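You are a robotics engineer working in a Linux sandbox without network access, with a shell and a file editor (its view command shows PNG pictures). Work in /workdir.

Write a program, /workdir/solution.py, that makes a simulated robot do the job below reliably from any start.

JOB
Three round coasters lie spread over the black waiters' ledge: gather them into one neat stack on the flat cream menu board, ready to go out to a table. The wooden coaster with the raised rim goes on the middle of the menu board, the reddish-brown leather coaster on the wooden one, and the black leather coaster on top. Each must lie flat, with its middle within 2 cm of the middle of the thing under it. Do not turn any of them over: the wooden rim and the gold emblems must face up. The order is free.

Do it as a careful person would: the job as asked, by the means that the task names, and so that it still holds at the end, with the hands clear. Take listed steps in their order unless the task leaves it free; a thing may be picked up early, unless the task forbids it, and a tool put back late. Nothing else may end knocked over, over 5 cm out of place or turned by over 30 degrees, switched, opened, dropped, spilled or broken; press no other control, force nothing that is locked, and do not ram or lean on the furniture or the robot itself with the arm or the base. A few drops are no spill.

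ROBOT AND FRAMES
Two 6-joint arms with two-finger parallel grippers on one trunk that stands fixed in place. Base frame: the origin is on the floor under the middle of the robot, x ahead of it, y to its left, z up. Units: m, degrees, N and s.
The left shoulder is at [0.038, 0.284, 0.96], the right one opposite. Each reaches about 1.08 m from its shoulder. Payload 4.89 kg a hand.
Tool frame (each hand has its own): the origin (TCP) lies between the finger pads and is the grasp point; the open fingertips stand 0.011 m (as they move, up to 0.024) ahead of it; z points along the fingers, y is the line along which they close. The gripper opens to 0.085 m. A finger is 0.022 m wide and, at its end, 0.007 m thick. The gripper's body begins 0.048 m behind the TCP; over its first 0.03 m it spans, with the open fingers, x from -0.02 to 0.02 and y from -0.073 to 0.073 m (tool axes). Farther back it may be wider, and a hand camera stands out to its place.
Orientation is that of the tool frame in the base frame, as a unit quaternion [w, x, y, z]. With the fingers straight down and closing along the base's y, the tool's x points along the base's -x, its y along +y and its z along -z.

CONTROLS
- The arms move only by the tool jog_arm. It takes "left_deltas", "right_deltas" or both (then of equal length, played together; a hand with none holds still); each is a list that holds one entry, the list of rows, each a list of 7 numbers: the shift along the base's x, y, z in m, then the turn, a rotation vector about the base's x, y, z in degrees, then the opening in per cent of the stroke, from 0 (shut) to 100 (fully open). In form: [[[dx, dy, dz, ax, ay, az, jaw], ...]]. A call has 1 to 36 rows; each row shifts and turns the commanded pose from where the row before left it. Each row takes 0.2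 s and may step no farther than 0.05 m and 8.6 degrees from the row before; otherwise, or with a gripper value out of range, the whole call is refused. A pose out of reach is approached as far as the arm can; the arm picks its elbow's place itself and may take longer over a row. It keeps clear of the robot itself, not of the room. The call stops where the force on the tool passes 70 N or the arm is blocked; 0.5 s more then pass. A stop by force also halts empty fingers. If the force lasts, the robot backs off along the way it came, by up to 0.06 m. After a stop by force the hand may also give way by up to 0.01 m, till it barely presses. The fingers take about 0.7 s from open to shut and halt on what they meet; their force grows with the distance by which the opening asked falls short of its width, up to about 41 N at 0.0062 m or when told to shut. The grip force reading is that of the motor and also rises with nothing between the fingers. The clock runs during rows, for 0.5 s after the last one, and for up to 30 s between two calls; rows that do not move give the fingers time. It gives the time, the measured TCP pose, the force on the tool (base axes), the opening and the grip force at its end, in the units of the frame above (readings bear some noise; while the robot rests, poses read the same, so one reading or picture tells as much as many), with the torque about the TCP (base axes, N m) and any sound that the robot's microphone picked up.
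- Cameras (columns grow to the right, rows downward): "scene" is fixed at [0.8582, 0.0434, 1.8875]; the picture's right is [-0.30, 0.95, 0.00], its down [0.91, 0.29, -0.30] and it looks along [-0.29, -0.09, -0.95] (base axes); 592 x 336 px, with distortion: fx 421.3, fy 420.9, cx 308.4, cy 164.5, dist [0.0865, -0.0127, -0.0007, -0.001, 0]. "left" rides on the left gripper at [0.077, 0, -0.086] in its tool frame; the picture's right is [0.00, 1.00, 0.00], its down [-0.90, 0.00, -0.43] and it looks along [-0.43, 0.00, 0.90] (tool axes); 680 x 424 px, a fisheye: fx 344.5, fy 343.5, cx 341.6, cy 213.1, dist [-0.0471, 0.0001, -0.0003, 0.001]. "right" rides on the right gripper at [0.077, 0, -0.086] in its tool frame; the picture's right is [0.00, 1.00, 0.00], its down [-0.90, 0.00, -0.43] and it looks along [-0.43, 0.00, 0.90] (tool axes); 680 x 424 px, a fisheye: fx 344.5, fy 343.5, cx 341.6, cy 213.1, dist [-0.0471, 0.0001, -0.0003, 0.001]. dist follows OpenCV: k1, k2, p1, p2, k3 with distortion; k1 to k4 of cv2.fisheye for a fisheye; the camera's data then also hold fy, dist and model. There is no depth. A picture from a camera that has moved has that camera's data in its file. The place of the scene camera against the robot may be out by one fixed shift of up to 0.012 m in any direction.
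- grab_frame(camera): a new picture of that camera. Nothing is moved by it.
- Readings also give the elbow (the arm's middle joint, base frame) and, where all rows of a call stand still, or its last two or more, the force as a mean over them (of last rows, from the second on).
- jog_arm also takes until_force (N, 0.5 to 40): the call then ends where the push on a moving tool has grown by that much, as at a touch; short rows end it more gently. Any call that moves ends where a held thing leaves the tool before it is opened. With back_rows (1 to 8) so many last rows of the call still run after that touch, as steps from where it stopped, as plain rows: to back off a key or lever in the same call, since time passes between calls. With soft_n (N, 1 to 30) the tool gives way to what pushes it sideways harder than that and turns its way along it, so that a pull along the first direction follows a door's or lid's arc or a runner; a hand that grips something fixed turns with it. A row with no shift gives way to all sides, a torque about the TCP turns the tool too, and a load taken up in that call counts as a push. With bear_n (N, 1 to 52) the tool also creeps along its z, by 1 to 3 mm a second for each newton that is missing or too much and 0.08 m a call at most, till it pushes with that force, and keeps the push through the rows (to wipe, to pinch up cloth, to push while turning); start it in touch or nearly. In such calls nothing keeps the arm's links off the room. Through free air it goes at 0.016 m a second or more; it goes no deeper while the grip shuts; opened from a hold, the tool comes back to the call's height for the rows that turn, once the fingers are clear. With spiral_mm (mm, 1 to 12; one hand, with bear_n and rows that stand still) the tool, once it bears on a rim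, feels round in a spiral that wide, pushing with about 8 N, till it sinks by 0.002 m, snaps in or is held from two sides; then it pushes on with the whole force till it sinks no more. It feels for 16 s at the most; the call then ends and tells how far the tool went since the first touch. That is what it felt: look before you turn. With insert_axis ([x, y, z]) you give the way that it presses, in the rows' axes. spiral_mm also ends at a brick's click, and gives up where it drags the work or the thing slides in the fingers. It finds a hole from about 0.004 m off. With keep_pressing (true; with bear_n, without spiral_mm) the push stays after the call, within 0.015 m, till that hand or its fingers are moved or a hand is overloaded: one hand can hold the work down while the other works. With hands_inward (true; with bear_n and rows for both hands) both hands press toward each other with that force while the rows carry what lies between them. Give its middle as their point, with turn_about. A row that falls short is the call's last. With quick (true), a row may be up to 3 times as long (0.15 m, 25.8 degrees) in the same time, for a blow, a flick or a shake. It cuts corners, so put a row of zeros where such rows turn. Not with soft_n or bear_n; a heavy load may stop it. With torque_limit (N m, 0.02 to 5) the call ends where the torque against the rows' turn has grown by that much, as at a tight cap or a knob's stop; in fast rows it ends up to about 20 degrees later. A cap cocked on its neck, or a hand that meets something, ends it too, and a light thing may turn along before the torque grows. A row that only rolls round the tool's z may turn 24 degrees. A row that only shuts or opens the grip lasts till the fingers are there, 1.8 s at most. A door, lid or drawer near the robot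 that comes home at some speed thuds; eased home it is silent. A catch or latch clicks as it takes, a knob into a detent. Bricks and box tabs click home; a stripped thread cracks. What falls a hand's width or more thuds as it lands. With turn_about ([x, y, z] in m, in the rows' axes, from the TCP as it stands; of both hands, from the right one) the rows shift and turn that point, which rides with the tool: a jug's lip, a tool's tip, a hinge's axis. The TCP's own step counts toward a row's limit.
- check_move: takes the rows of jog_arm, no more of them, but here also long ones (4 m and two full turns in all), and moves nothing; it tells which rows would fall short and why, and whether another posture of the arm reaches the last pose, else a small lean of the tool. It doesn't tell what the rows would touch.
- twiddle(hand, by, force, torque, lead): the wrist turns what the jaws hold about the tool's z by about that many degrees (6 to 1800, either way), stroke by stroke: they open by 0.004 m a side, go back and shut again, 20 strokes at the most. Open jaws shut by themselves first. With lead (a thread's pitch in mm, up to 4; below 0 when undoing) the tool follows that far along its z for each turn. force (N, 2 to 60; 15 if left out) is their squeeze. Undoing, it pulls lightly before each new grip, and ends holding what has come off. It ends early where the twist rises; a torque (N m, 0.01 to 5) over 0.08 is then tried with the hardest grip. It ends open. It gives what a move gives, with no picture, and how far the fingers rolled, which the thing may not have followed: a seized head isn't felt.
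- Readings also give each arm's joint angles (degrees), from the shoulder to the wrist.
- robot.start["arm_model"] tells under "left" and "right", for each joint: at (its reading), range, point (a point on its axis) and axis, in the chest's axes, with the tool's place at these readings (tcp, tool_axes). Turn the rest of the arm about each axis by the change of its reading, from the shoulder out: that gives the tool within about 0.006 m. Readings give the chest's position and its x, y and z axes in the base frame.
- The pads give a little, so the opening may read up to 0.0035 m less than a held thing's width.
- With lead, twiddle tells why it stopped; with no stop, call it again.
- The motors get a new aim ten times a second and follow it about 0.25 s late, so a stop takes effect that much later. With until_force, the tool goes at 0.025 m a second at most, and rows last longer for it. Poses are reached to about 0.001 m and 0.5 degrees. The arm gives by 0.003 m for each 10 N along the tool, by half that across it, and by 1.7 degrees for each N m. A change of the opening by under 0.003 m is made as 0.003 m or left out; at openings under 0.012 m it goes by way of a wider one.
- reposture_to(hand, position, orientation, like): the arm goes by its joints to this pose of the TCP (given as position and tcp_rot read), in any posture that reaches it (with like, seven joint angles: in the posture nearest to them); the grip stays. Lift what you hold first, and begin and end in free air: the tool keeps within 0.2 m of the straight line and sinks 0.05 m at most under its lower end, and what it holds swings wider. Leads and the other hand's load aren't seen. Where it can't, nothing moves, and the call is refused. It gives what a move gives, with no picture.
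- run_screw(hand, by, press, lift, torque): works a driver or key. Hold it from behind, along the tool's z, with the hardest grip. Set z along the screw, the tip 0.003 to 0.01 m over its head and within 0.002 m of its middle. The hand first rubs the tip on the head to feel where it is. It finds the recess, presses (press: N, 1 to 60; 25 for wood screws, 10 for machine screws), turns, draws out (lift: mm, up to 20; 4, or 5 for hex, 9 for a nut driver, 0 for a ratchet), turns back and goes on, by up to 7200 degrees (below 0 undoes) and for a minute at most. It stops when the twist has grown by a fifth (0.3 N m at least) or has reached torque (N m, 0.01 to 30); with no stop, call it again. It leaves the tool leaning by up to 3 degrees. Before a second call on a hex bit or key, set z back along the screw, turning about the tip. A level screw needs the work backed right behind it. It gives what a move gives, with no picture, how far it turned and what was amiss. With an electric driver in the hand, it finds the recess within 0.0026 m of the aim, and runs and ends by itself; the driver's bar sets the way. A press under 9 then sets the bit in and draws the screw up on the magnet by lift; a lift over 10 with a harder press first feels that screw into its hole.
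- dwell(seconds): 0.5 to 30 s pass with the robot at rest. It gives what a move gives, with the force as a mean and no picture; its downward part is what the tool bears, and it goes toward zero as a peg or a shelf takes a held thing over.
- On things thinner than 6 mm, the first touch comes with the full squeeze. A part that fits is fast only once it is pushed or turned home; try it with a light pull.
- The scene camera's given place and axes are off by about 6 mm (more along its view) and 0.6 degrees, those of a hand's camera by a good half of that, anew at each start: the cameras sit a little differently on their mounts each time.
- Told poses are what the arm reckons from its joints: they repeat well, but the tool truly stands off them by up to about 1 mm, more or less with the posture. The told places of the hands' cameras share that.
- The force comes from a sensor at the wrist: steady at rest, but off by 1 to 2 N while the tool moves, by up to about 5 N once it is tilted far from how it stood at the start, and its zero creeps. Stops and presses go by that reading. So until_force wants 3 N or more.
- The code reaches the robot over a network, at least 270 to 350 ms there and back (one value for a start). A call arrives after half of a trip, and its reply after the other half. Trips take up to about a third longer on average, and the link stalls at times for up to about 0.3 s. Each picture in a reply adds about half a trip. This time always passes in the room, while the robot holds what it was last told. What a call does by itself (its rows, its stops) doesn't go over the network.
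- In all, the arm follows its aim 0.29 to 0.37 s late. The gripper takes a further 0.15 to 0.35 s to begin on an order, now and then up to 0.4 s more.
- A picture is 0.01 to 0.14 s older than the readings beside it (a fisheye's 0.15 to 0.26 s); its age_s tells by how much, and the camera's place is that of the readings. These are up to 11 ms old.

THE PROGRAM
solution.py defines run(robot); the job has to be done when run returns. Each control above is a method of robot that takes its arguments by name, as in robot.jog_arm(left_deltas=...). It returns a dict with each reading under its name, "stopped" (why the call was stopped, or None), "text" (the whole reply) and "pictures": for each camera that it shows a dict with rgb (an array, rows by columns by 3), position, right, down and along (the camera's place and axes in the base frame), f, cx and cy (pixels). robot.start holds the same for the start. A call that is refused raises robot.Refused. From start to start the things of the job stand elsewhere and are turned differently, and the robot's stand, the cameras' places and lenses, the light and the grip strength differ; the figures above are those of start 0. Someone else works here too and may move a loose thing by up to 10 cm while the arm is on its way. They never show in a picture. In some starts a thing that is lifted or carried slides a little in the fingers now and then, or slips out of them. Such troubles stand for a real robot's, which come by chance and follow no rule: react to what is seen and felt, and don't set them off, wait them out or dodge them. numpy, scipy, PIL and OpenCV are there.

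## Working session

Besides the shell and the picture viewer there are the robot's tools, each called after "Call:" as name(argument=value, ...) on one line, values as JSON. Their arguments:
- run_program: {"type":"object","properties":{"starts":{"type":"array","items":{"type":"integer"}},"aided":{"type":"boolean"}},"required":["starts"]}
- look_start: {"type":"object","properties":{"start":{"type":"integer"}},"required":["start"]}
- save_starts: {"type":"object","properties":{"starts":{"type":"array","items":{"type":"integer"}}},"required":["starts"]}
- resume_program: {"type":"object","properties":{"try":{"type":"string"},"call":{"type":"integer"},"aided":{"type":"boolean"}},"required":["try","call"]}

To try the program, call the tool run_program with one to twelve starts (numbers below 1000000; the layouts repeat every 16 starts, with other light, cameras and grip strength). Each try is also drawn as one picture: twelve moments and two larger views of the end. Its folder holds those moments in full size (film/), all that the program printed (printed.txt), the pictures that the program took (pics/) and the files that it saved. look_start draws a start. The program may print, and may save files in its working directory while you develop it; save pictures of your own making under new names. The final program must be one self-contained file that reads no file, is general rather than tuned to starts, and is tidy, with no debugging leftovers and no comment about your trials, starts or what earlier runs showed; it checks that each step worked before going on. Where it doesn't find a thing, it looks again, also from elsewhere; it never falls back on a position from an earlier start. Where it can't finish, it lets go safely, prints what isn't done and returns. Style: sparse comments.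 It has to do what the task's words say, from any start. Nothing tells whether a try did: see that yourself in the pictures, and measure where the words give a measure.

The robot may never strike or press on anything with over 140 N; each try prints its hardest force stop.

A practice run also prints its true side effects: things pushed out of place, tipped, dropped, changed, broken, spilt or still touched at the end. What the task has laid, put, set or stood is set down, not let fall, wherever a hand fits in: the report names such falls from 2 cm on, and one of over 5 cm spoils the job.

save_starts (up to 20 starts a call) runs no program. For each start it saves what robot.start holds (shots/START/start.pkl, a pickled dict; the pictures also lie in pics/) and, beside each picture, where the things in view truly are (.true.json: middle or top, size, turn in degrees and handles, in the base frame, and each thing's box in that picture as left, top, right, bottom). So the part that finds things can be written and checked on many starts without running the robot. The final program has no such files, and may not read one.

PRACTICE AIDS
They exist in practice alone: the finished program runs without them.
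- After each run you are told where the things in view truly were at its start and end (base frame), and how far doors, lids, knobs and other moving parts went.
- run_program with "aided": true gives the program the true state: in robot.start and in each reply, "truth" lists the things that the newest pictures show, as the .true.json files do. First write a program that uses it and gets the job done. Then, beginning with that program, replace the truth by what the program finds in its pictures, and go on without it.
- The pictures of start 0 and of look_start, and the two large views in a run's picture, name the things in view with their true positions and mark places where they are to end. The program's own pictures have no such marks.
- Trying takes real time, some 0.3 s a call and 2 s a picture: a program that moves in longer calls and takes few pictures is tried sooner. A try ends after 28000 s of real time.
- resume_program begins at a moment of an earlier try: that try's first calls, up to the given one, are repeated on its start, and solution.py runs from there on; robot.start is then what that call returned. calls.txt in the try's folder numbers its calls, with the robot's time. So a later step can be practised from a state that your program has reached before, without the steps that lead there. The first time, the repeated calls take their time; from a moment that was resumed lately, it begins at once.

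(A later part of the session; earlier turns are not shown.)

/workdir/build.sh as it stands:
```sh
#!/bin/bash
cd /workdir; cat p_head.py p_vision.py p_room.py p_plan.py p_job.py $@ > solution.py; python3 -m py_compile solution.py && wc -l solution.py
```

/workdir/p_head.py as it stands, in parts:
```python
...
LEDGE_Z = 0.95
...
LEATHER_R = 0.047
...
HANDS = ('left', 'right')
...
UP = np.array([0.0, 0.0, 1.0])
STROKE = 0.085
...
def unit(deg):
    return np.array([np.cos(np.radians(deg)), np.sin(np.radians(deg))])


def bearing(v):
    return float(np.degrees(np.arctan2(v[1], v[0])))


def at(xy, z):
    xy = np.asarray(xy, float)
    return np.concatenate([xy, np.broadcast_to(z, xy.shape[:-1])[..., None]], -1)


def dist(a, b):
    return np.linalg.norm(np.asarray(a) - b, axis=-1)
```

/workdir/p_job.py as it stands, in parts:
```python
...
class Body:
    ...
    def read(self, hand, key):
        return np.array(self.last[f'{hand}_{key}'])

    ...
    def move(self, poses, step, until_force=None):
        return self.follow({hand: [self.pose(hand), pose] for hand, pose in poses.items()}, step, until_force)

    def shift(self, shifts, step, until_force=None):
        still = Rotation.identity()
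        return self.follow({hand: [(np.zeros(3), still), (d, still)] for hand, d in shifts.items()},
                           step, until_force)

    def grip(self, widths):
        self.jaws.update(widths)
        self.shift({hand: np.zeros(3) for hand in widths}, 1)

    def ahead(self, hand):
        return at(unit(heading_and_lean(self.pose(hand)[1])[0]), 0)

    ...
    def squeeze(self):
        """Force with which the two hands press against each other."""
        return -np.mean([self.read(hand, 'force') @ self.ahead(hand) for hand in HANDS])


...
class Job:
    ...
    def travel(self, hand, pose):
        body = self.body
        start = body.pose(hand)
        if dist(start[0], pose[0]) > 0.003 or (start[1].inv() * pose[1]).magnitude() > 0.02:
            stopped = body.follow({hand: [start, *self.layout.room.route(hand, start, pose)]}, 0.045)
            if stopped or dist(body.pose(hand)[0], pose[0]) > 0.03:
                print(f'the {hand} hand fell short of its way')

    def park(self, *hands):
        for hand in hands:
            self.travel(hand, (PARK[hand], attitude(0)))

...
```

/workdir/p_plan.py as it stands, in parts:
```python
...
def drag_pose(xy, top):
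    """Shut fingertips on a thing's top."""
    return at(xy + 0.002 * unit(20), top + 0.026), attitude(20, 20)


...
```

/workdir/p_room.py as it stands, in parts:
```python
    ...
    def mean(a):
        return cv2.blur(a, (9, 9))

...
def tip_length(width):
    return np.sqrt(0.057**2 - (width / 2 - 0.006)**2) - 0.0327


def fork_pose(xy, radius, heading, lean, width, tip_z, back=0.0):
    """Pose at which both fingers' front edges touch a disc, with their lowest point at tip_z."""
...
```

```bash
cd /workdir && cat e2.py | head -40; echo ....; cat e3.py | head -40; echo ....; cat e4.py | head -40; ls runs
```

```text
def find(robot, name):
    return [np.array(t['centre']) for t in robot.grab_frame(camera='scene')['truth'] if t['name'] == name]
def run(robot):
    L, Rr = Arm(robot, 'left'), Arm(robot, 'right')
    c = np.array([0.795, -0.23, 0.95])
    Rr.go(c + [0, 0, 0.055], down(90), jaw=0, hold=4); Rr.show('shut')
    for dx in (0, -0.02, -0.035, -0.045, -0.055, -0.063, -0.075):
        Rr.go(c + [dx, 0, 0.05])
        Rr.go(c + [dx, 0, 0.01], until_force=4, step=0.002); Rr.show('touch %.3f' % dx)
        Rr.go(c + [dx, 0, 0.05])
    Rr.go(c + [-0.08, 0, 0.08], down(0), jaw=100)
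    print(find(robot, 'wooden coaster'))
    u = np.array([np.cos(np.radians(-50)), np.sin(np.radians(-50)), 0])
    Rr.go(c - 0.068 * u + [0, 0, 0.04], down(-50))
    Rr.go(c - 0.068 * u + [0, 0, 0.016]); Rr.show('low')
    Rr.go(Rr.p + u * 0.016, step=0.003); Rr.show('push')
    print([t for t in robot.grab_frame(camera='right')['truth'] if 'wood' in t['name']])
    Rr.go(jaw=92, hold=4); Rr.show('grip')
    print([t for t in robot.grab_frame(camera='right')['truth'] if 'wood' in t['name']])
    Rr.go(Rr.p + [0, 0, 0.015], step=0.005); Rr.show('lift')
    print([t for t in robot.grab_frame(camera='right')['truth'] if 'wood' in t['name']])
    Rr.last = robot.dwell(seconds=5); Rr.show('dwell')
    print([t for t in robot.grab_frame(camera='right')['truth'] if 'wood' in t['name']])
....
def run(robot):
    B = Body(robot); Z = 0.95
    c = true(robot, 'wooden coaster')[0]; c[2] = Z
    B.jaw['right'] = 0.
    R = attitude(10, 15)
    p = c - 0.02 * unit(10) + UP * (0.017 + tip_drop(R, 0))
    B.go({'right': (p - 0.05 * unit(10) + 0.08 * UP, R)}); B.show('above', ['right'])
    c = true(robot, 'wooden coaster', 'right')[0]; c[2] = Z
    p = c - 0.02 * unit(10) + UP * (0.017 + tip_drop(R, 0))
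    B.go({'right': (p + 0.01 * UP, R)})
    B.shift({'right': -0.015 * UP}, step=0.002, until_force=4); B.show('touch', ['right'])
    B.shift({'right': -0.002 * UP}, hold=2); B.show('press', ['right'])
    B.shift({'right': 0.05 * unit(140)}, step=0.006); B.show('drag', ['right'])
    true(robot, 'wooden coaster', 'right')
    B.shift({'right': 0.05 * unit(140)}, step=0.006); B.show('drag', ['right'])
    B.shift({'right': 0.04 * UP})
    c = true(robot, 'wooden coaster', 'right')[0]; c[2] = Z
    w = 0.07; B.jaw['left'] = w / 0.085 * 100
    hl, ar = -58, -80
    RL, RR = attitude(hl, 20), attitude(ar + 90, 20, 8)
    offL = -unit(hl) * np.sqrt(0.061**2 - w * w / 4) - RL.apply([-0.011, 0, tip_len(w)])
    offL[2] = 0.0055 + tip_drop(RL, w)
    offR = unit(ar) * 0.061 - RR.apply([0, 0.007, 0.024])
    offR[2] = 0.0055 + tip_drop(RR, 0)
    pl, pr = c + offL - 0.01 * unit(hl), c + offR + 0.01 * unit(ar)
    B.go({'left': (pl + 0.06 * UP - 0.03 * unit(hl), RL), 'right': (pr + 0.04 * UP, RR)}); B.show('above')
    true(robot, 'wooden coaster', 'left')
    B.go({'left': (pl, RL), 'right': (pr, RR)}, step=0.01, hold=2); B.show('down')
    print(pl, pr)
    true(robot, 'wooden coaster', 'left')
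    axis = offR - offL; axis[2] = 0; axis /= np.linalg.norm(axis)
    B.shift({'left': 0.016 * unit(hl), 'right': -0.016 * unit(ar)}, step=0.002, until_force=4); B.show('meet')
    true(robot, 'wooden coaster', 'left')
    for k in range(3):
        B.shift({'left': 0.001 * axis, 'right': -0.001 * axis}, hold=3); B.show('squeeze')
    true(robot, 'wooden coaster', 'left')
    B.shift({'left': 0.015 * UP, 'right': 0.015 * UP}, step=0.004, hold=3); B.show('lift')
    true(robot, 'wooden coaster', 'left')
    true(robot, 'wooden coaster', 'right')
    m = true(robot, 'menu board')[0]; m[2] = Z
....
def run(robot):
    B = Body(robot); Z = 0.95
    B.jaw = {'left': 0.07 / 0.085 * 100, 'right': 0.}
    axis = B.pos('right') - B.pos('left'); axis[2] = 0; axis /= np.linalg.norm(axis)
    for k in range(2):
        B.shift({'left': 0.0015 * axis, 'right': -0.0015 * axis}, hold=3); B.show('squeeze')
    true(robot, 'wooden coaster', 'left')
    B.shift({'left': 0.012 * UP, 'right': 0.012 * UP}, step=0.004, hold=3); B.show('lift')
    true(robot, 'wooden coaster', 'left')
    for part in (0.03 * unit(135), 0.03 * unit(135), 0.04 * unit(135), 0.05 * unit(135), 0.06 * unit(45), 0.06 * unit(45)):
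        B.shift({'left': part, 'right': part}, step=0.004, hold=2); B.show('carry')
        print('      gap', (B.pos('right') - B.pos('left')).round(4))
        true(robot, 'wooden coaster', 'left')
    B.shift({'left': -0.02 * UP, 'right': -0.02 * UP}, step=0.002, until_force=3); B.show('set')
    true(robot, 'wooden coaster', 'left')
    B.shift({'left': -0.015 * axis, 'right': 0.015 * axis}, step=0.002); B.show('release')
    true(robot, 'wooden coaster', 'left')
002_start0
003_start0
004_start1
005_start1
006_start1
007_start0
007_start1
007_start8
007_start9
008_start0
008_start1
009_start16
009_start20
009_start23
009_start26
009_start28
009_start31
010_start32
010_start33
010_start34
010_start35
010_start36
010_start37
010_start38
010_start39
011_start40
011_start41
011_start42
011_start43
011_start44
011_start45
011_start46
011_start47
012_start5
013_start10
013_start13
013_start21
013_start22
013_start5
013_start6
```

```bash
cd /workdir && cat > e10.py <<'E'

def run(robot):
    job = Job(robot); B = job.body
    T0 = robot.start['truth']
    cs = sorted([np.array(t['centre'][:2]) for t in T0 if t['name'] == 'coaster'], key=lambda c: c[0])
    wood = [np.array(t['centre'][:2]) for t in T0 if 'wood' in t['name']][0]
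    def tr(c, cam='left'):
        T = robot.grab_frame(camera=cam)['truth']
        t = min(T, key=lambda t: dist(t['centre'][:2], c) + ('coaster' not in t['name']))
        print('    true', t['centre'], 'tilt', t['tilt'])
        return np.array(t['centre'][:2])
    def show(tag, r=None):
        print(tag, *[f"{h[0]} {B.read(h, 'position')} F{B.read(h, 'force')} o{B.read(h, 'opening')} g{B.read(h, 'grasp_force')}" for h in HANDS], (r or '')[:70], [l[:150] for l in B.last['text'].split('\n') if 'short' in l or 'clear' in l][:1])
    job.park('left')
    job.travel('right', drag_pose(wood, 0.967 + 0.05)); B.grip({'right': 0}); wood = tr(wood, 'right')
    B.move({'right': drag_pose(wood, 0.975)}, 0.01); B.shift({'right': -0.013 * UP}, 0.002, until_force=4); B.shift({'right': -0.002 * UP}, 0.002)
    B.shift({'right': at(0.03 * unit(150), 0)}, 0.007); show('drag'); tr(wood, 'right')
    B.shift({'right': 0.06 * UP}, 0.02); job.park('right')
    c = cs[0]; spot = np.array([0.60, 0.2]) if c[0] < 0.7 else np.array([0.64, 0.2]); h = bearing(spot - c)
    if abs(h) > 150: spot = c + 0.1 * unit(150); h = 150
    W = {'left': 0.064, 'right': 0.024}
    B.grip(W)
    job.travel('left', fork_pose(c, LEATHER_R, h, 0, 0.064, LEDGE_Z + 0.05, 0.012)); c = tr(c)
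    B.move({'left': fork_pose(c, LEATHER_R, h, 0, 0.064, LEDGE_Z + 0.006, 0.012)}, 0.01)
    show('touch', B.shift({'left': -0.009 * UP}, 0.002, until_force=4))
    B.shift({'left': 0.0004 * UP}, 0.002)
    B.shift({'left': at((dist(spot, c) + 0.012) * unit(h), 0)}, 0.008); show('push'); c = tr(spot)
    B.shift({'left': 0.05 * UP - 0.01 * B.ahead('left')}, 0.02)
    for lean in (6, 3, 0):
        ax = -90
        f = lambda hand, z, back, xy=c: fork_pose(xy, LEATHER_R, ax + 180 * (hand == 'right'), lean, W[hand], LEDGE_Z + z, back)
        job.travel('left', f('left', 0.03, 0.012)); job.travel('right', f('right', 0.03, 0.022))
        B.move({'left': f('left', 0.006, 0.012), 'right': f('right', 0.006, 0.022)}, 0.01)
        for hand in HANDS:
            B.shift({hand: -0.009 * UP}, 0.002, until_force=4); B.shift({hand: 0.0003 * UP}, 0.002)
        show(f'lean {lean}'); idle = B.squeeze()
        B.shift({'left': 0.02 * B.ahead('left')}, 0.003)
        show('meet', B.shift({'right': 0.022 * B.ahead('right')}, 0.002, until_force=4))
        show('squeeze', B.shift({h: 0.003 * B.ahead(h) for h in HANDS}, 0.002)); print('   ', B.squeeze() - idle)
        B.shift(dict.fromkeys(HANDS, 0.012 * UP), 0.004)
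        for d in ((0.03, 0.03, 0), (-0.03, -0.025, 0)):
            r = B.shift(dict.fromkeys(HANDS, np.array(d)), 0.008)
        show('carry', r); print('   ', B.squeeze() - idle); tr(c)
        B.shift(dict.fromkeys(HANDS, -0.014 * UP), 0.002, until_force=3.5)
        B.shift({h: 0.002 * UP - 0.01 * B.ahead(h) for h in HANDS}, 0.003)
        B.shift({h: 0.025 * UP for h in HANDS}, 0.02); c = tr(c)
E
./build.sh e10.py
```

```text
996 solution.py
```

Call:
run_program(starts=[13,21], aided=true)

```text
start 13: the program ran to its end; ended at 153 s after 74 calls; force stops 0; side effects: none; picture: runs/014_start13/film.png
truly, at the start (base frame, m): wooden coaster middle [0.882, -0.227, 0.958], turned 100.0 degrees; menu board middle [0.655, 0.007, 0.952], turned -101.0 degrees; coaster middle [0.509, 0.127, 0.952], turned 118.0 degrees; coaster middle [0.745, 0.2, 0.952], turned -14.0 degrees
truly, at the end (base frame, m): wooden coaster middle [0.856, -0.212, 0.958], turned 99.0 degrees; menu board middle [0.655, 0.007, 0.952], turned -101.0 degrees; coaster middle [0.587, 0.213, 0.952], turned 116.0 degrees; coaster middle [0.745, 0.2, 0.952], turned -14.0 degrees; steel straw middle [0.951, 0.045, 1.051], turned -42.0 degrees; steel straw middle [0.963, 0.061, 1.059], turned -46.0 degrees; steel straw middle [0.944, -0.038, 1.047], turned -18.0 degrees; steel straw middle [0.956, -0.018, 1.035], turned -50.0 degrees; straw box middle [0.984, -0.023, 1.012], turned -45.0 degrees
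9923] F[ 1.6 -2.   4.7] o0.0 g34.2  []
    true [0.857, -0.213, 0.958] tilt 0
    true [0.509, 0.127, 0.952] tilt 0
touch l [0.4649 0.0907 0.9681] F[-0.1  0.1  1.3] o0.0644 g0.6 r [ 0.4497 -0.4494  1.2205] F[ 0.2 -0.3 -1.3] o0.0239 g0.0 stopped in row 5 (left hand): the force on the tool changed by as much []
push l [0.5652 0.1715 0.9684] F[-0.6 -0.3  0.5] o0.0644 g0.0 r [ 0.4497 -0.4495  1.2205] F[ 0.1 -0.5 -1.2] o0.0239 g0.0  []
    true [0.589, 0.232, 0.952] tilt 0
lean 6 l [0.5892 0.2911 0.9691] F[-0.1  0.1  1.3] o0.0644 g0.0 r [0.5892 0.1515 0.9742] F[-0.1 -0.9  1.9] o0.0239 g0.5  []
meet l [0.5887 0.2711 0.9693] F[0.1 0.4 0.9] o0.0644 g0.0 r [0.5892 0.1518 0.9742] F[-0.5 -0.7  0.2] o0.0239 g0.0 stopped in row 3 (right hand): the force on the tool changed by as muc []
squeeze l [0.5889 0.2679 0.9694] F[-0.5  0.3  0.7] o0.0644 g0.2 r [0.5896 0.1549 0.9741] F[ 0.  -3.   2.7] o0.0239 g0.7  []
    1.1501802535706367
carry l [0.589  0.2735 0.9815] F[0.3 0.4 0.3] o0.0644 g0.0 r [0.5892 0.1605 0.9853] F[ 0.2 -0.8 -0.3] o0.0239 g0.1  []
    0.10027648799309358
    true [0.588, 0.222, 0.952] tilt 0
    true [0.588, 0.222, 0.952] tilt 0
lean 3 l [0.5878 0.2801 0.9688] F[-0.5 -0.1  0.5] o0.0644 g0.2 r [0.5878 0.1421 0.9738] F[ 0.4 -0.8  0.4] o0.0239 g0.1  []
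meet l [0.5882 0.2609 0.9688] F[-0.2 -0.1  0.7] o0.0644 g0.0 r [0.5882 0.1578 0.9739] F[-0.1 -0.8  0.1] o0.0239 g0.0 stopped in row 11 (right hand): the force on the tool changed by as mu []
squeeze l [0.5889 0.2601 0.9693] F[0.5 8.6 1. ] o0.0652 g2.0 r [0.5883 0.1585 0.9739] F[-0.7 -9.5  0.1] o0.0239 g0.0  []
    8.69812418752293
carry l [0.5891 0.2642 0.9811] F[2.8 6.  0.2] o0.0648 g1.7 r [0.5871 0.1648 0.9857] F[-2.4 -6.3 -0.5] o0.0244 g1.3  []
    5.784123748919861
    true [0.587, 0.222, 0.963] tilt 2
    true [0.587, 0.223, 0.952] tilt 0
lean 0 l [0.5872 0.2805 0.9682] F[-0.7 -0.5  0.7] o0.0644 g0.1 r [0.5867 0.1449 0.9732] F[ 0.3 -0.4 -0.3] o0.0239 g0.0  []
meet l [0.587  0.2603 0.9681] F[-0.3 -0.1  0.3] o0.0644 g0.0 r [0.587  0.1548 0.9731] F[-0.2 -0.8 -0.8] o0.0239 g0.1 stopped in row 8 (right hand): the force on the tool changed by as muc []
squeeze l [0.5876 0.2594 0.9685] F[0.  7.1 1. ] o0.0644 g0.5 r [0.5876 0.1557 0.9735] F[ 0.  -8.2 -0.1] o0.0239 g0.1  []
    7.701169578543392
carry l [0.5877 0.2644 0.9803] F[ 0.   6.3 -0.1] o0.0644 g0.1 r [0.5874 0.1608 0.9857] F[ 0.5 -7.  -0.5] o0.0239 g0.0  []
    6.700458238378935
    true [0.587, 0.214, 0.952] tilt 0
    true [0.587, 0.213, 0.952] tilt 0

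start 21: the program ran to its end; ended at 163 s after 75 calls; force stops 0; side effects: none; picture: runs/014_start21/film.png
truly, at the start (base frame, m): wooden coaster middle [0.811, -0.121, 0.958], turned -106.0 degrees; menu board middle [0.668, 0.039, 0.952], turned 45.0 degrees; coaster middle [0.747, 0.177, 0.952], turned -26.0 degrees; coaster middle [0.78, 0.322, 0.952], turned -128.0 degrees
truly, at the end (base frame, m): wooden coaster middle [0.884, -0.105, 0.958], turned -106.0 degrees; menu board middle [0.668, 0.039, 0.952], turned 45.0 degrees; coaster middle [0.662, 0.199, 0.952], turned -17.0 degrees; coaster middle [0.78, 0.322, 0.952], turned -128.0 degrees; steel straw middle [0.961, 0.106, 1.051], turned -42.0 degrees; steel straw middle [0.973, 0.122, 1.059], turned -46.0 degrees; steel straw middle [0.954, 0.023, 1.047], turned -18.0 degrees; steel straw middle [0.966, 0.043, 1.035], turned -50.0 degrees; straw box middle [0.993, 0.037, 1.012], turned -45.0 degrees; steel straw middle [1.031, 0.037, 1.038], turned -11.0 degrees; steel straw middle [1.028, 0.026, 1.036], turned -37.0 degrees; steel straw middle [1.007, -0.033, 1.047], turned -140.0 degrees; steel straw middle [1.023, -0.01, 1.039], turned -9.0 degrees; steel straw middle [1.017, -0.044, 1.06], turned -41.0 degrees; steel straw middle [1.065, 0.004, 1.059], turned -45.0 degrees
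    true [0.811, -0.121, 0.958] tilt 0
drag l [0.4496 0.4496 1.2197] F[ 0.2 -0.3  0. ] o0.0851 g0.1 r [ 0.7867 -0.1048  0.9861] F[ 2.1 -0.4 -0.7] o0.0 g23.5  []
    true [0.884, -0.105, 0.958] tilt 0
    true [0.747, 0.177, 0.952] tilt 0
touch l [0.7966 0.1481 0.9684] F[-0.7 -0.4  1.5] o0.0644 g0.6 r [ 0.45   -0.4504  1.2209] F[1.4 0.1 0.5] o0.0241 g0.0 stopped in row 6 (left hand): the force on the tool changed by as much []
push l [0.7002 0.2042 0.9682] F[0.7 0.2 0.2] o0.0644 g0.0 r [ 0.45   -0.4504  1.2209] F[1.6 0.2 0.2] o0.0241 g0.0  []
    true [0.662, 0.226, 0.952] tilt 0
lean 6 l [0.6621 0.2848 0.9694] F[-0.7  0.1  1.3] o0.0644 g0.0 r [0.6626 0.1456 0.9791] F[ 0.7 -0.2  1.3] o0.0241 g0.0  []
meet l [0.6623 0.2648 0.9695] F[-0.4  0.2 -0.1] o0.0644 g0.1 r [0.6625 0.1668 0.979 ] F[ 1.2 -1.1  0.6] o0.0241 g0.0  []
squeeze l [0.6621 0.2618 0.9692] F[-0.2  0.9  0.5] o0.0644 g0.6 r [0.6628 0.17   0.9794] F[ 1.2 -1.2  0.4] o0.0241 g0.0  []
    0.9000040277772412
carry l [0.6622 0.2668 0.9808] F[ 0.2  0.5 -0.1] o0.0644 g0.1 r [0.6627 0.1747 0.9909] F[1.7 1.  0.2] o0.0241 g0.1  []
    -0.3999690959205757
    true [0.662, 0.216, 0.952] tilt 0
    true [0.662, 0.216, 0.952] tilt 0
lean 3 l [0.6618 0.2741 0.9688] F[-0.5  0.2  1.5] o0.0644 g0.0 r [0.662  0.1362 0.9784] F[0.6 0.1 1.2] o0.0241 g0.1  []
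meet l [0.6619 0.2542 0.969 ] F[ 0.4  0.4 -0.1] o0.0644 g0.1 r [0.662  0.1577 0.9791] F[ 1.2 -1.3  0.9] o0.0241 g0.1  []
squeeze l [0.6621 0.2525 0.9689] F[-0.1  5.2  0. ] o0.0644 g0.2 r [0.6626 0.1589 0.979 ] F[ 0.4 -5.4  1.8] o0.0241 g0.1  []
    5.250017481672255
carry l [0.6621 0.2575 0.9807] F[ 0.4  5.  -0.9] o0.0644 g0.1 r [0.6623 0.164  0.9908] F[ 1.4 -4.2  1. ] o0.0241 g0.0  []
    4.550037130750546
    true [0.662, 0.207, 0.952] tilt 0
    true [0.662, 0.207, 0.952] tilt 0
lean 0 l [0.6622 0.2645 0.9681] F[ 0.2 -0.2  0.6] o0.0644 g0.1 r [0.6622 0.1285 0.9778] F[ 0.1 -0.8  0.9] o0.0241 g0.1  []
meet l [0.6626 0.2454 0.9685] F[ 0.3  0.3 -0.3] o0.0644 g0.1 r [0.6628 0.1413 0.9779] F[ 0.6 -0.3 -0.2] o0.0241 g0.0 stopped in row 10 (right hand): the force on the tool changed by as mu []
squeeze l [0.6627 0.2444 0.9683] F[0.3 6.3 0.3] o0.0644 g0.0 r [0.6628 0.1418 0.9783] F[ 0.6 -7.3  1.3] o0.0241 g0.0  []
    6.49876901840873
carry l [0.6631 0.2495 0.9802] F[-0.3  7.4  0.6] o0.0644 g0.1 r [0.6629 0.1475 0.9905] F[ 2.2 -6.9 -0.7] o0.0241 g0.0  []
    6.847223370132351
    true [0.662, 0.199, 0.952] tilt 0
    true [0.662, 0.199, 0.952] tilt 0
```

```bash
cd /workdir && cat > e11.py <<'E'

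def side_pose(hand, xy, radius, heading, roll, tip_z, back=0.0, lean=0):
    s = 1 if hand == 'left' else -1
    rot = Rotation.from_euler('ZXY', [heading, s * roll, 180 - lean], degrees=True)
    edge = rot.apply([0, -s * 0.0495, tip_length(STROKE)])
    return at(xy + s * (radius + back) * unit(heading + 90), tip_z) - edge, rot
def run(robot):
    job = Job(robot); B = job.body; rng = np.random.default_rng(0)
    T0 = robot.start['truth']
    cs = sorted([np.array(t['centre'][:2]) for t in T0 if t['name'] == 'coaster'], key=lambda c: c[0])
    def tr(c, cam='left', tag=''):
        T = robot.grab_frame(camera=cam)['truth']
        t = min(T, key=lambda t: dist(t['centre'][:2], c) + ('coaster' not in t['name']))
        if tag: print('    true', tag, t['centre'], 'tilt', t['tilt'], 'yaw', t['yaw'])
        return np.array(t['centre'][:2])
    def show(tag, r=None):
        print(tag, *[f"{h[0]} {B.read(h, 'position')} F{B.read(h, 'force')} o{B.read(h, 'opening')} g{B.read(h, 'grasp_force')}" for h in HANDS], (r or '')[:50])
    job.park('right')
    c = cs[0]; spot = np.array([0.58, 0.2]) if c[0] < 0.7 else np.array([0.62, 0.22]); h = bearing(spot - c)
    if abs(h) > 150: spot = c + 0.14 * unit(150); h = 150
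    B.grip({'left': 0.064})
    job.travel('left', fork_pose(c, LEATHER_R, h, 0, 0.064, LEDGE_Z + 0.05, 0.012)); c = tr(c)
    B.move({'left': fork_pose(c, LEATHER_R, h, 0, 0.064, LEDGE_Z + 0.006, 0.012)}, 0.01)
    B.shift({'left': -0.009 * UP}, 0.002, until_force=4)
    B.shift({'left': 0.0008 * UP}, 0.002)
    B.shift({'left': at((dist(spot, c) + 0.012) * unit(h), 0)}, 0.008); c = tr(spot)
    B.shift({'left': 0.05 * UP - 0.01 * B.ahead('left')}, 0.02); B.grip({'left': STROKE})
    for roll, err in ((5, 0), (5, 0.005), (3, -0.004), (5, -0.008)):
        hd = rng.uniform(-8, 8); side = {'left': at(unit(hd - 90), 0), 'right': at(unit(hd + 90), 0)}
        sq = lambda: -np.mean([B.read(h, 'force') @ side[h] for h in HANDS])
        f = lambda hand, z, back: side_pose(hand, c + err * unit(hd), LEATHER_R, hd, roll, LEDGE_Z + z, back)
        B.move({h: f(h, 0.04, 0.012) for h in HANDS}, 0.03)
        B.move({h: f(h, 0.006, 0.012) for h in HANDS}, 0.01)
        for hand in HANDS:
            B.shift({hand: -0.009 * UP}, 0.002, until_force=4); B.shift({hand: 0.001 * UP}, 0.002)
        show(f'roll {roll} err {err}'); idle = sq()
        show(' meet', B.shift({h: 0.018 * side[h] for h in HANDS}, 0.0015, until_force=4))
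        r = B.shift({h: 0.0035 * side[h] for h in HANDS}, 0.002); s1 = sq() - idle
        B.shift(dict.fromkeys(HANDS, 0.012 * UP), 0.004)
        for d in ((0.03, 0.03, 0), (-0.03, -0.028, 0)):
            r = B.shift(dict.fromkeys(HANDS, np.array(d)), 0.008)
        show(' carry', r); tr(c, 'left', f'{s1:.1f} {sq() - idle:.1f}')
        B.shift(dict.fromkeys(HANDS, -0.014 * UP), 0.002, until_force=3.5)
        B.shift({h: 0.002 * UP - 0.01 * side[h] for h in HANDS}, 0.003)
        B.shift({h: 0.025 * UP for h in HANDS}, 0.02); c = tr(c)
E
./build.sh e11.py
```

```text
995 solution.py
```

Call:
run_program(starts=[13,21], aided=true)

```text
start 13: the program ran to its end; ended at 144 s after 75 calls; force stops 1, the hardest at 70 N; side effects: none; picture: runs/015_start13/film.png
truly, at the start (base frame, m): wooden coaster middle [0.882, -0.227, 0.958], turned 100.0 degrees; menu board middle [0.655, 0.007, 0.952], turned -101.0 degrees; coaster middle [0.509, 0.127, 0.952], turned 118.0 degrees; coaster middle [0.745, 0.2, 0.952], turned -14.0 degrees
truly, at the end (base frame, m): wooden coaster middle [0.882, -0.227, 0.958], turned 100.0 degrees; menu board middle [0.655, 0.007, 0.952], turned -101.0 degrees; coaster middle [0.581, 0.247, 0.952], turned 104.0 degrees; coaster middle [0.745, 0.2, 0.952], turned -14.0 degrees; steel straw middle [0.951, 0.045, 1.051], turned -42.0 degrees; steel straw middle [0.963, 0.061, 1.059], turned -46.0 degrees; sake bottle middle [0.955, 0.53, 1.062], turned -45.0 degrees; steel straw middle [0.944, -0.038, 1.047], turned -18.0 degrees; steel straw middle [0.956, -0.018, 1.035], turned -50.0 degrees
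roll 5 err 0 l [0.5731 0.3209 0.966 ] F[-0.4 -0.2  0.5] o0.0853 g0.2 r [0.581  0.1062 0.9644] F[ 0.  -1.4  0.8] o0.0853 g0.5 
 meet l [0.5741 0.3031 0.9658] F[ 0.1  2.4 -0.1] o0.0855 g0.0 r [0.5799 0.1238 0.9634] F[-0.6 -3.2 -0.6] o0.0853 g0.1 
 carry l [0.5747 0.3016 0.9778] F[0.1 0.1 0. ] o0.0853 g0.1 r [0.58   0.1295 0.976 ] F[ 0.2 -0.5 -0.3] o0.0853 g0.1 
    true 0.4 -0.3 [0.577, 0.223, 0.952] tilt 0 yaw 105.0
roll 5 err 0.005 l [0.5887 0.3342 0.966 ] F[-0.2  0.1  0.6] o0.0853 g0.1 r [0.5749 0.1211 0.9635] F[ 0.  -0.3  2.1] o0.0855 g0.9 
 meet l [0.5881 0.3186 0.9654] F[ 0.3  1.7 -0.1] o0.0853 g0.0 r [0.5756 0.1361 0.963 ] F[ 0.  -2.7 -0.3] o0.0853 g0.1 stopped in row 14 (right hand): the force on the t
 carry l [0.5879 0.3171 0.9777] F[-0.1  2.1  0.2] o0.0855 g0.1 r [0.5757 0.1415 0.9748] F[ 0.1 -2.4 -0.1] o0.0855 g0.2 
    true 2.4 2.0 [0.577, 0.23, 0.966] tilt 1 yaw 105.0
roll 3 err -0.004 l [0.5865 0.3366 0.9648] F[-0.2 -0.2  0.4] o0.0853 g0.1 r [0.5595 0.1227 0.9626] F[0.2 0.  0.8] o0.0853 g0.6 
 meet l [0.5849 0.3191 0.9646] F[-0.2  2.3 -0.3] o0.0855 g0.0 r [0.5615 0.1404 0.9629] F[-0.7 -3.   0.1] o0.0853 g0.0 
 carry l [0.5839 0.3184 0.9774] F[-0.2 -0.3 -0.1] o0.0853 g0.0 r [0.5614 0.1439 0.9751] F[-0.1 -0.9 -0.6] o0.0853 g0.1 
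    true 0.6 0.4 [0.579, 0.237, 0.952] tilt 0 yaw 104.0
roll 5 err -0.008 l [0.5857 0.3441 0.9661] F[-0.6 -0.5 -0.1] o0.0853 g0.1 r [0.5565 0.132  0.964 ] F[ 0.2 -1.1  2.2] o0.0853 g0.5 
 meet l [0.5833 0.326  0.9668] F[-0.6  0.6  1.9] o0.0855 g0.2 r [0.5581 0.1496 0.9638] F[ 0.  -2.2  0.2] o0.0853 g0.1 
 carry l [0.5824 0.3245 0.9779] F[-0.1 -0.2  0. ] o0.0853 g0.1 r [0.5588 0.1549 0.9758] F[ 0.1  0.4 -0.8] o0.0853 g0.0 
    true 1.1 -0.6 [0.581, 0.247, 0.952] tilt 0 yaw 104.0

start 21: the program ran to its end; ended at 156 s after 75 calls; force stops 0; side effects: none; picture: runs/015_start21/film.png
truly, at the start (base frame, m): wooden coaster middle [0.811, -0.121, 0.958], turned -106.0 degrees; menu board middle [0.668, 0.039, 0.952], turned 45.0 degrees; coaster middle [0.747, 0.177, 0.952], turned -26.0 degrees; coaster middle [0.78, 0.322, 0.952], turned -128.0 degrees
truly, at the end (base frame, m): wooden coaster middle [0.811, -0.121, 0.958], turned -106.0 degrees; menu board middle [0.668, 0.043, 0.952], turned 44.0 degrees; coaster middle [0.627, 0.257, 0.952], turned -20.0 degrees; coaster middle [0.78, 0.322, 0.952], turned -128.0 degrees; steel straw middle [0.961, 0.106, 1.051], turned -42.0 degrees; steel straw middle [0.973, 0.122, 1.059], turned -46.0 degrees; steel straw middle [0.954, 0.023, 1.047], turned -18.0 degrees; steel straw middle [0.966, 0.043, 1.035], turned -50.0 degrees; straw box middle [0.993, 0.037, 1.012], turned -45.0 degrees; sake bottle middle [0.955, 0.601, 1.062], turned -45.0 degrees; steel straw middle [1.031, 0.037, 1.038], turned -11.0 degrees; steel straw middle [1.028, 0.026, 1.036], turned -37.0 degrees; steel straw middle [1.007, -0.033, 1.047], turned -140.0 degrees
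roll 5 err 0 l [0.6227 0.3527 0.9661] F[ 0.3 -0.1  0. ] o0.0851 g0.0 r [0.6315 0.1394 0.9656] F[ 0.9 -0.2  0.4] o0.0851 g0.0 
 meet l [0.6239 0.3347 0.9671] F[-0.1  0.9  2.1] o0.0858 g0.3 r [0.6303 0.1575 0.9663] F[ 1.3 -1.1  1.3] o0.0855 g0.3 
 carry l [0.6242 0.3327 0.978 ] F[ 0.2 -0.1  0.1] o0.0851 g0.1 r [0.6303 0.1622 0.9775] F[ 1.4 -0.1  0.5] o0.0851 g0.0 
    true 1.3 -0.0 [0.627, 0.253, 0.952] tilt 0 yaw -20.0
roll 5 err 0.005 l [0.6388 0.3587 0.9664] F[ 0.3 -0.5 -0.4] o0.0851 g0.1 r [0.6249 0.145  0.9642] F[ 0.3 -0.2  3.7] o0.0855 g0.3 
 meet l [0.6376 0.3405 0.9677] F[0.1 0.5 1.4] o0.0855 g0.1 r [0.6258 0.1629 0.9635] F[ 0.1 -1.3  1.1] o0.0855 g0.1 stopped in row 14 (left hand): the force on the to
 carry l [0.6372 0.3391 0.9792] F[0.5 0.  0.1] o0.0851 g0.0 r [0.6256 0.1685 0.9748] F[ 1.7  0.  -0.2] o0.0851 g0.1 
    true 1.5 0.1 [0.627, 0.262, 0.952] tilt 0 yaw -20.0
roll 3 err -0.004 l [0.637  0.3661 0.9645] F[-0.1 -0.1  0. ] o0.0851 g0.2 r [0.6093 0.1529 0.9629] F[-0.1 -0.5  3.2] o0.0855 g0.2 
 meet l [0.6358 0.3571 0.9645] F[ 0.1 -0.4  0.1] o0.0851 g0.1 r [0.6105 0.1618 0.9631] F[ 2.1 -0.5  2.7] o0.0855 g0.1 stopped in row 9 (right hand): the force on the to
 carry l [0.6352 0.3563 0.976 ] F[ 0.2 -0.1  0.1] o0.0851 g0.1 r [0.6105 0.1667 0.9736] F[ 0.7 -0.1  0. ] o0.0851 g0.0 
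    true 0.5 -0.2 [0.627, 0.259, 0.952] tilt 0 yaw -20.0
roll 5 err -0.008 l [0.6338 0.3627 0.9661] F[ 0.2 -0.2 -0.2] o0.0851 g0.1 r [0.6051 0.1501 0.9654] F[ 0.2 -0.5  0.4] o0.0851 g0.0 
 meet l [0.6311 0.3455 0.966 ] F[ 0.5  2.2 -0.2] o0.0855 g0.0 r [0.6077 0.1677 0.9656] F[ 0.3 -2.8 -0.7] o0.0851 g0.0 
 carry l [0.631  0.3434 0.9778] F[ 1.7  2.9 -0.1] o0.0855 g0.1 r [0.6079 0.1726 0.977 ] F[ 1.  -3.  -0.5] o0.0855 g0.0 
    true 3.0 2.8 [0.627, 0.257, 0.967] tilt 0 yaw -20.0
```

```bash
cd /workdir && cat runs/015_start13/printed.txt | head -8
```

```text
roll 5 err 0 l [0.5731 0.3209 0.966 ] F[-0.4 -0.2  0.5] o0.0853 g0.2 r [0.581  0.1062 0.9644] F[ 0.  -1.4  0.8] o0.0853 g0.5 
 meet l [0.5741 0.3031 0.9658] F[ 0.1  2.4 -0.1] o0.0855 g0.0 r [0.5799 0.1238 0.9634] F[-0.6 -3.2 -0.6] o0.0853 g0.1 
 carry l [0.5747 0.3016 0.9778] F[0.1 0.1 0. ] o0.0853 g0.1 r [0.58   0.1295 0.976 ] F[ 0.2 -0.5 -0.3] o0.0853 g0.1 
    true 0.4 -0.3 [0.577, 0.223, 0.952] tilt 0 yaw 105.0
roll 5 err 0.005 l [0.5887 0.3342 0.966 ] F[-0.2  0.1  0.6] o0.0853 g0.1 r [0.5749 0.1211 0.9635] F[ 0.  -0.3  2.1] o0.0855 g0.9 
 meet l [0.5881 0.3186 0.9654] F[ 0.3  1.7 -0.1] o0.0853 g0.0 r [0.5756 0.1361 0.963 ] F[ 0.  -2.7 -0.3] o0.0853 g0.1 stopped in row 14 (right hand): the force on the t
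 carry l [0.5879 0.3171 0.9777] F[-0.1  2.1  0.2] o0.0855 g0.1 r [0.5757 0.1415 0.9748] F[ 0.1 -2.4 -0.1] o0.0855 g0.2 
    true 2.4 2.0 [0.577, 0.23, 0.966] tilt 1 yaw 105.0
```

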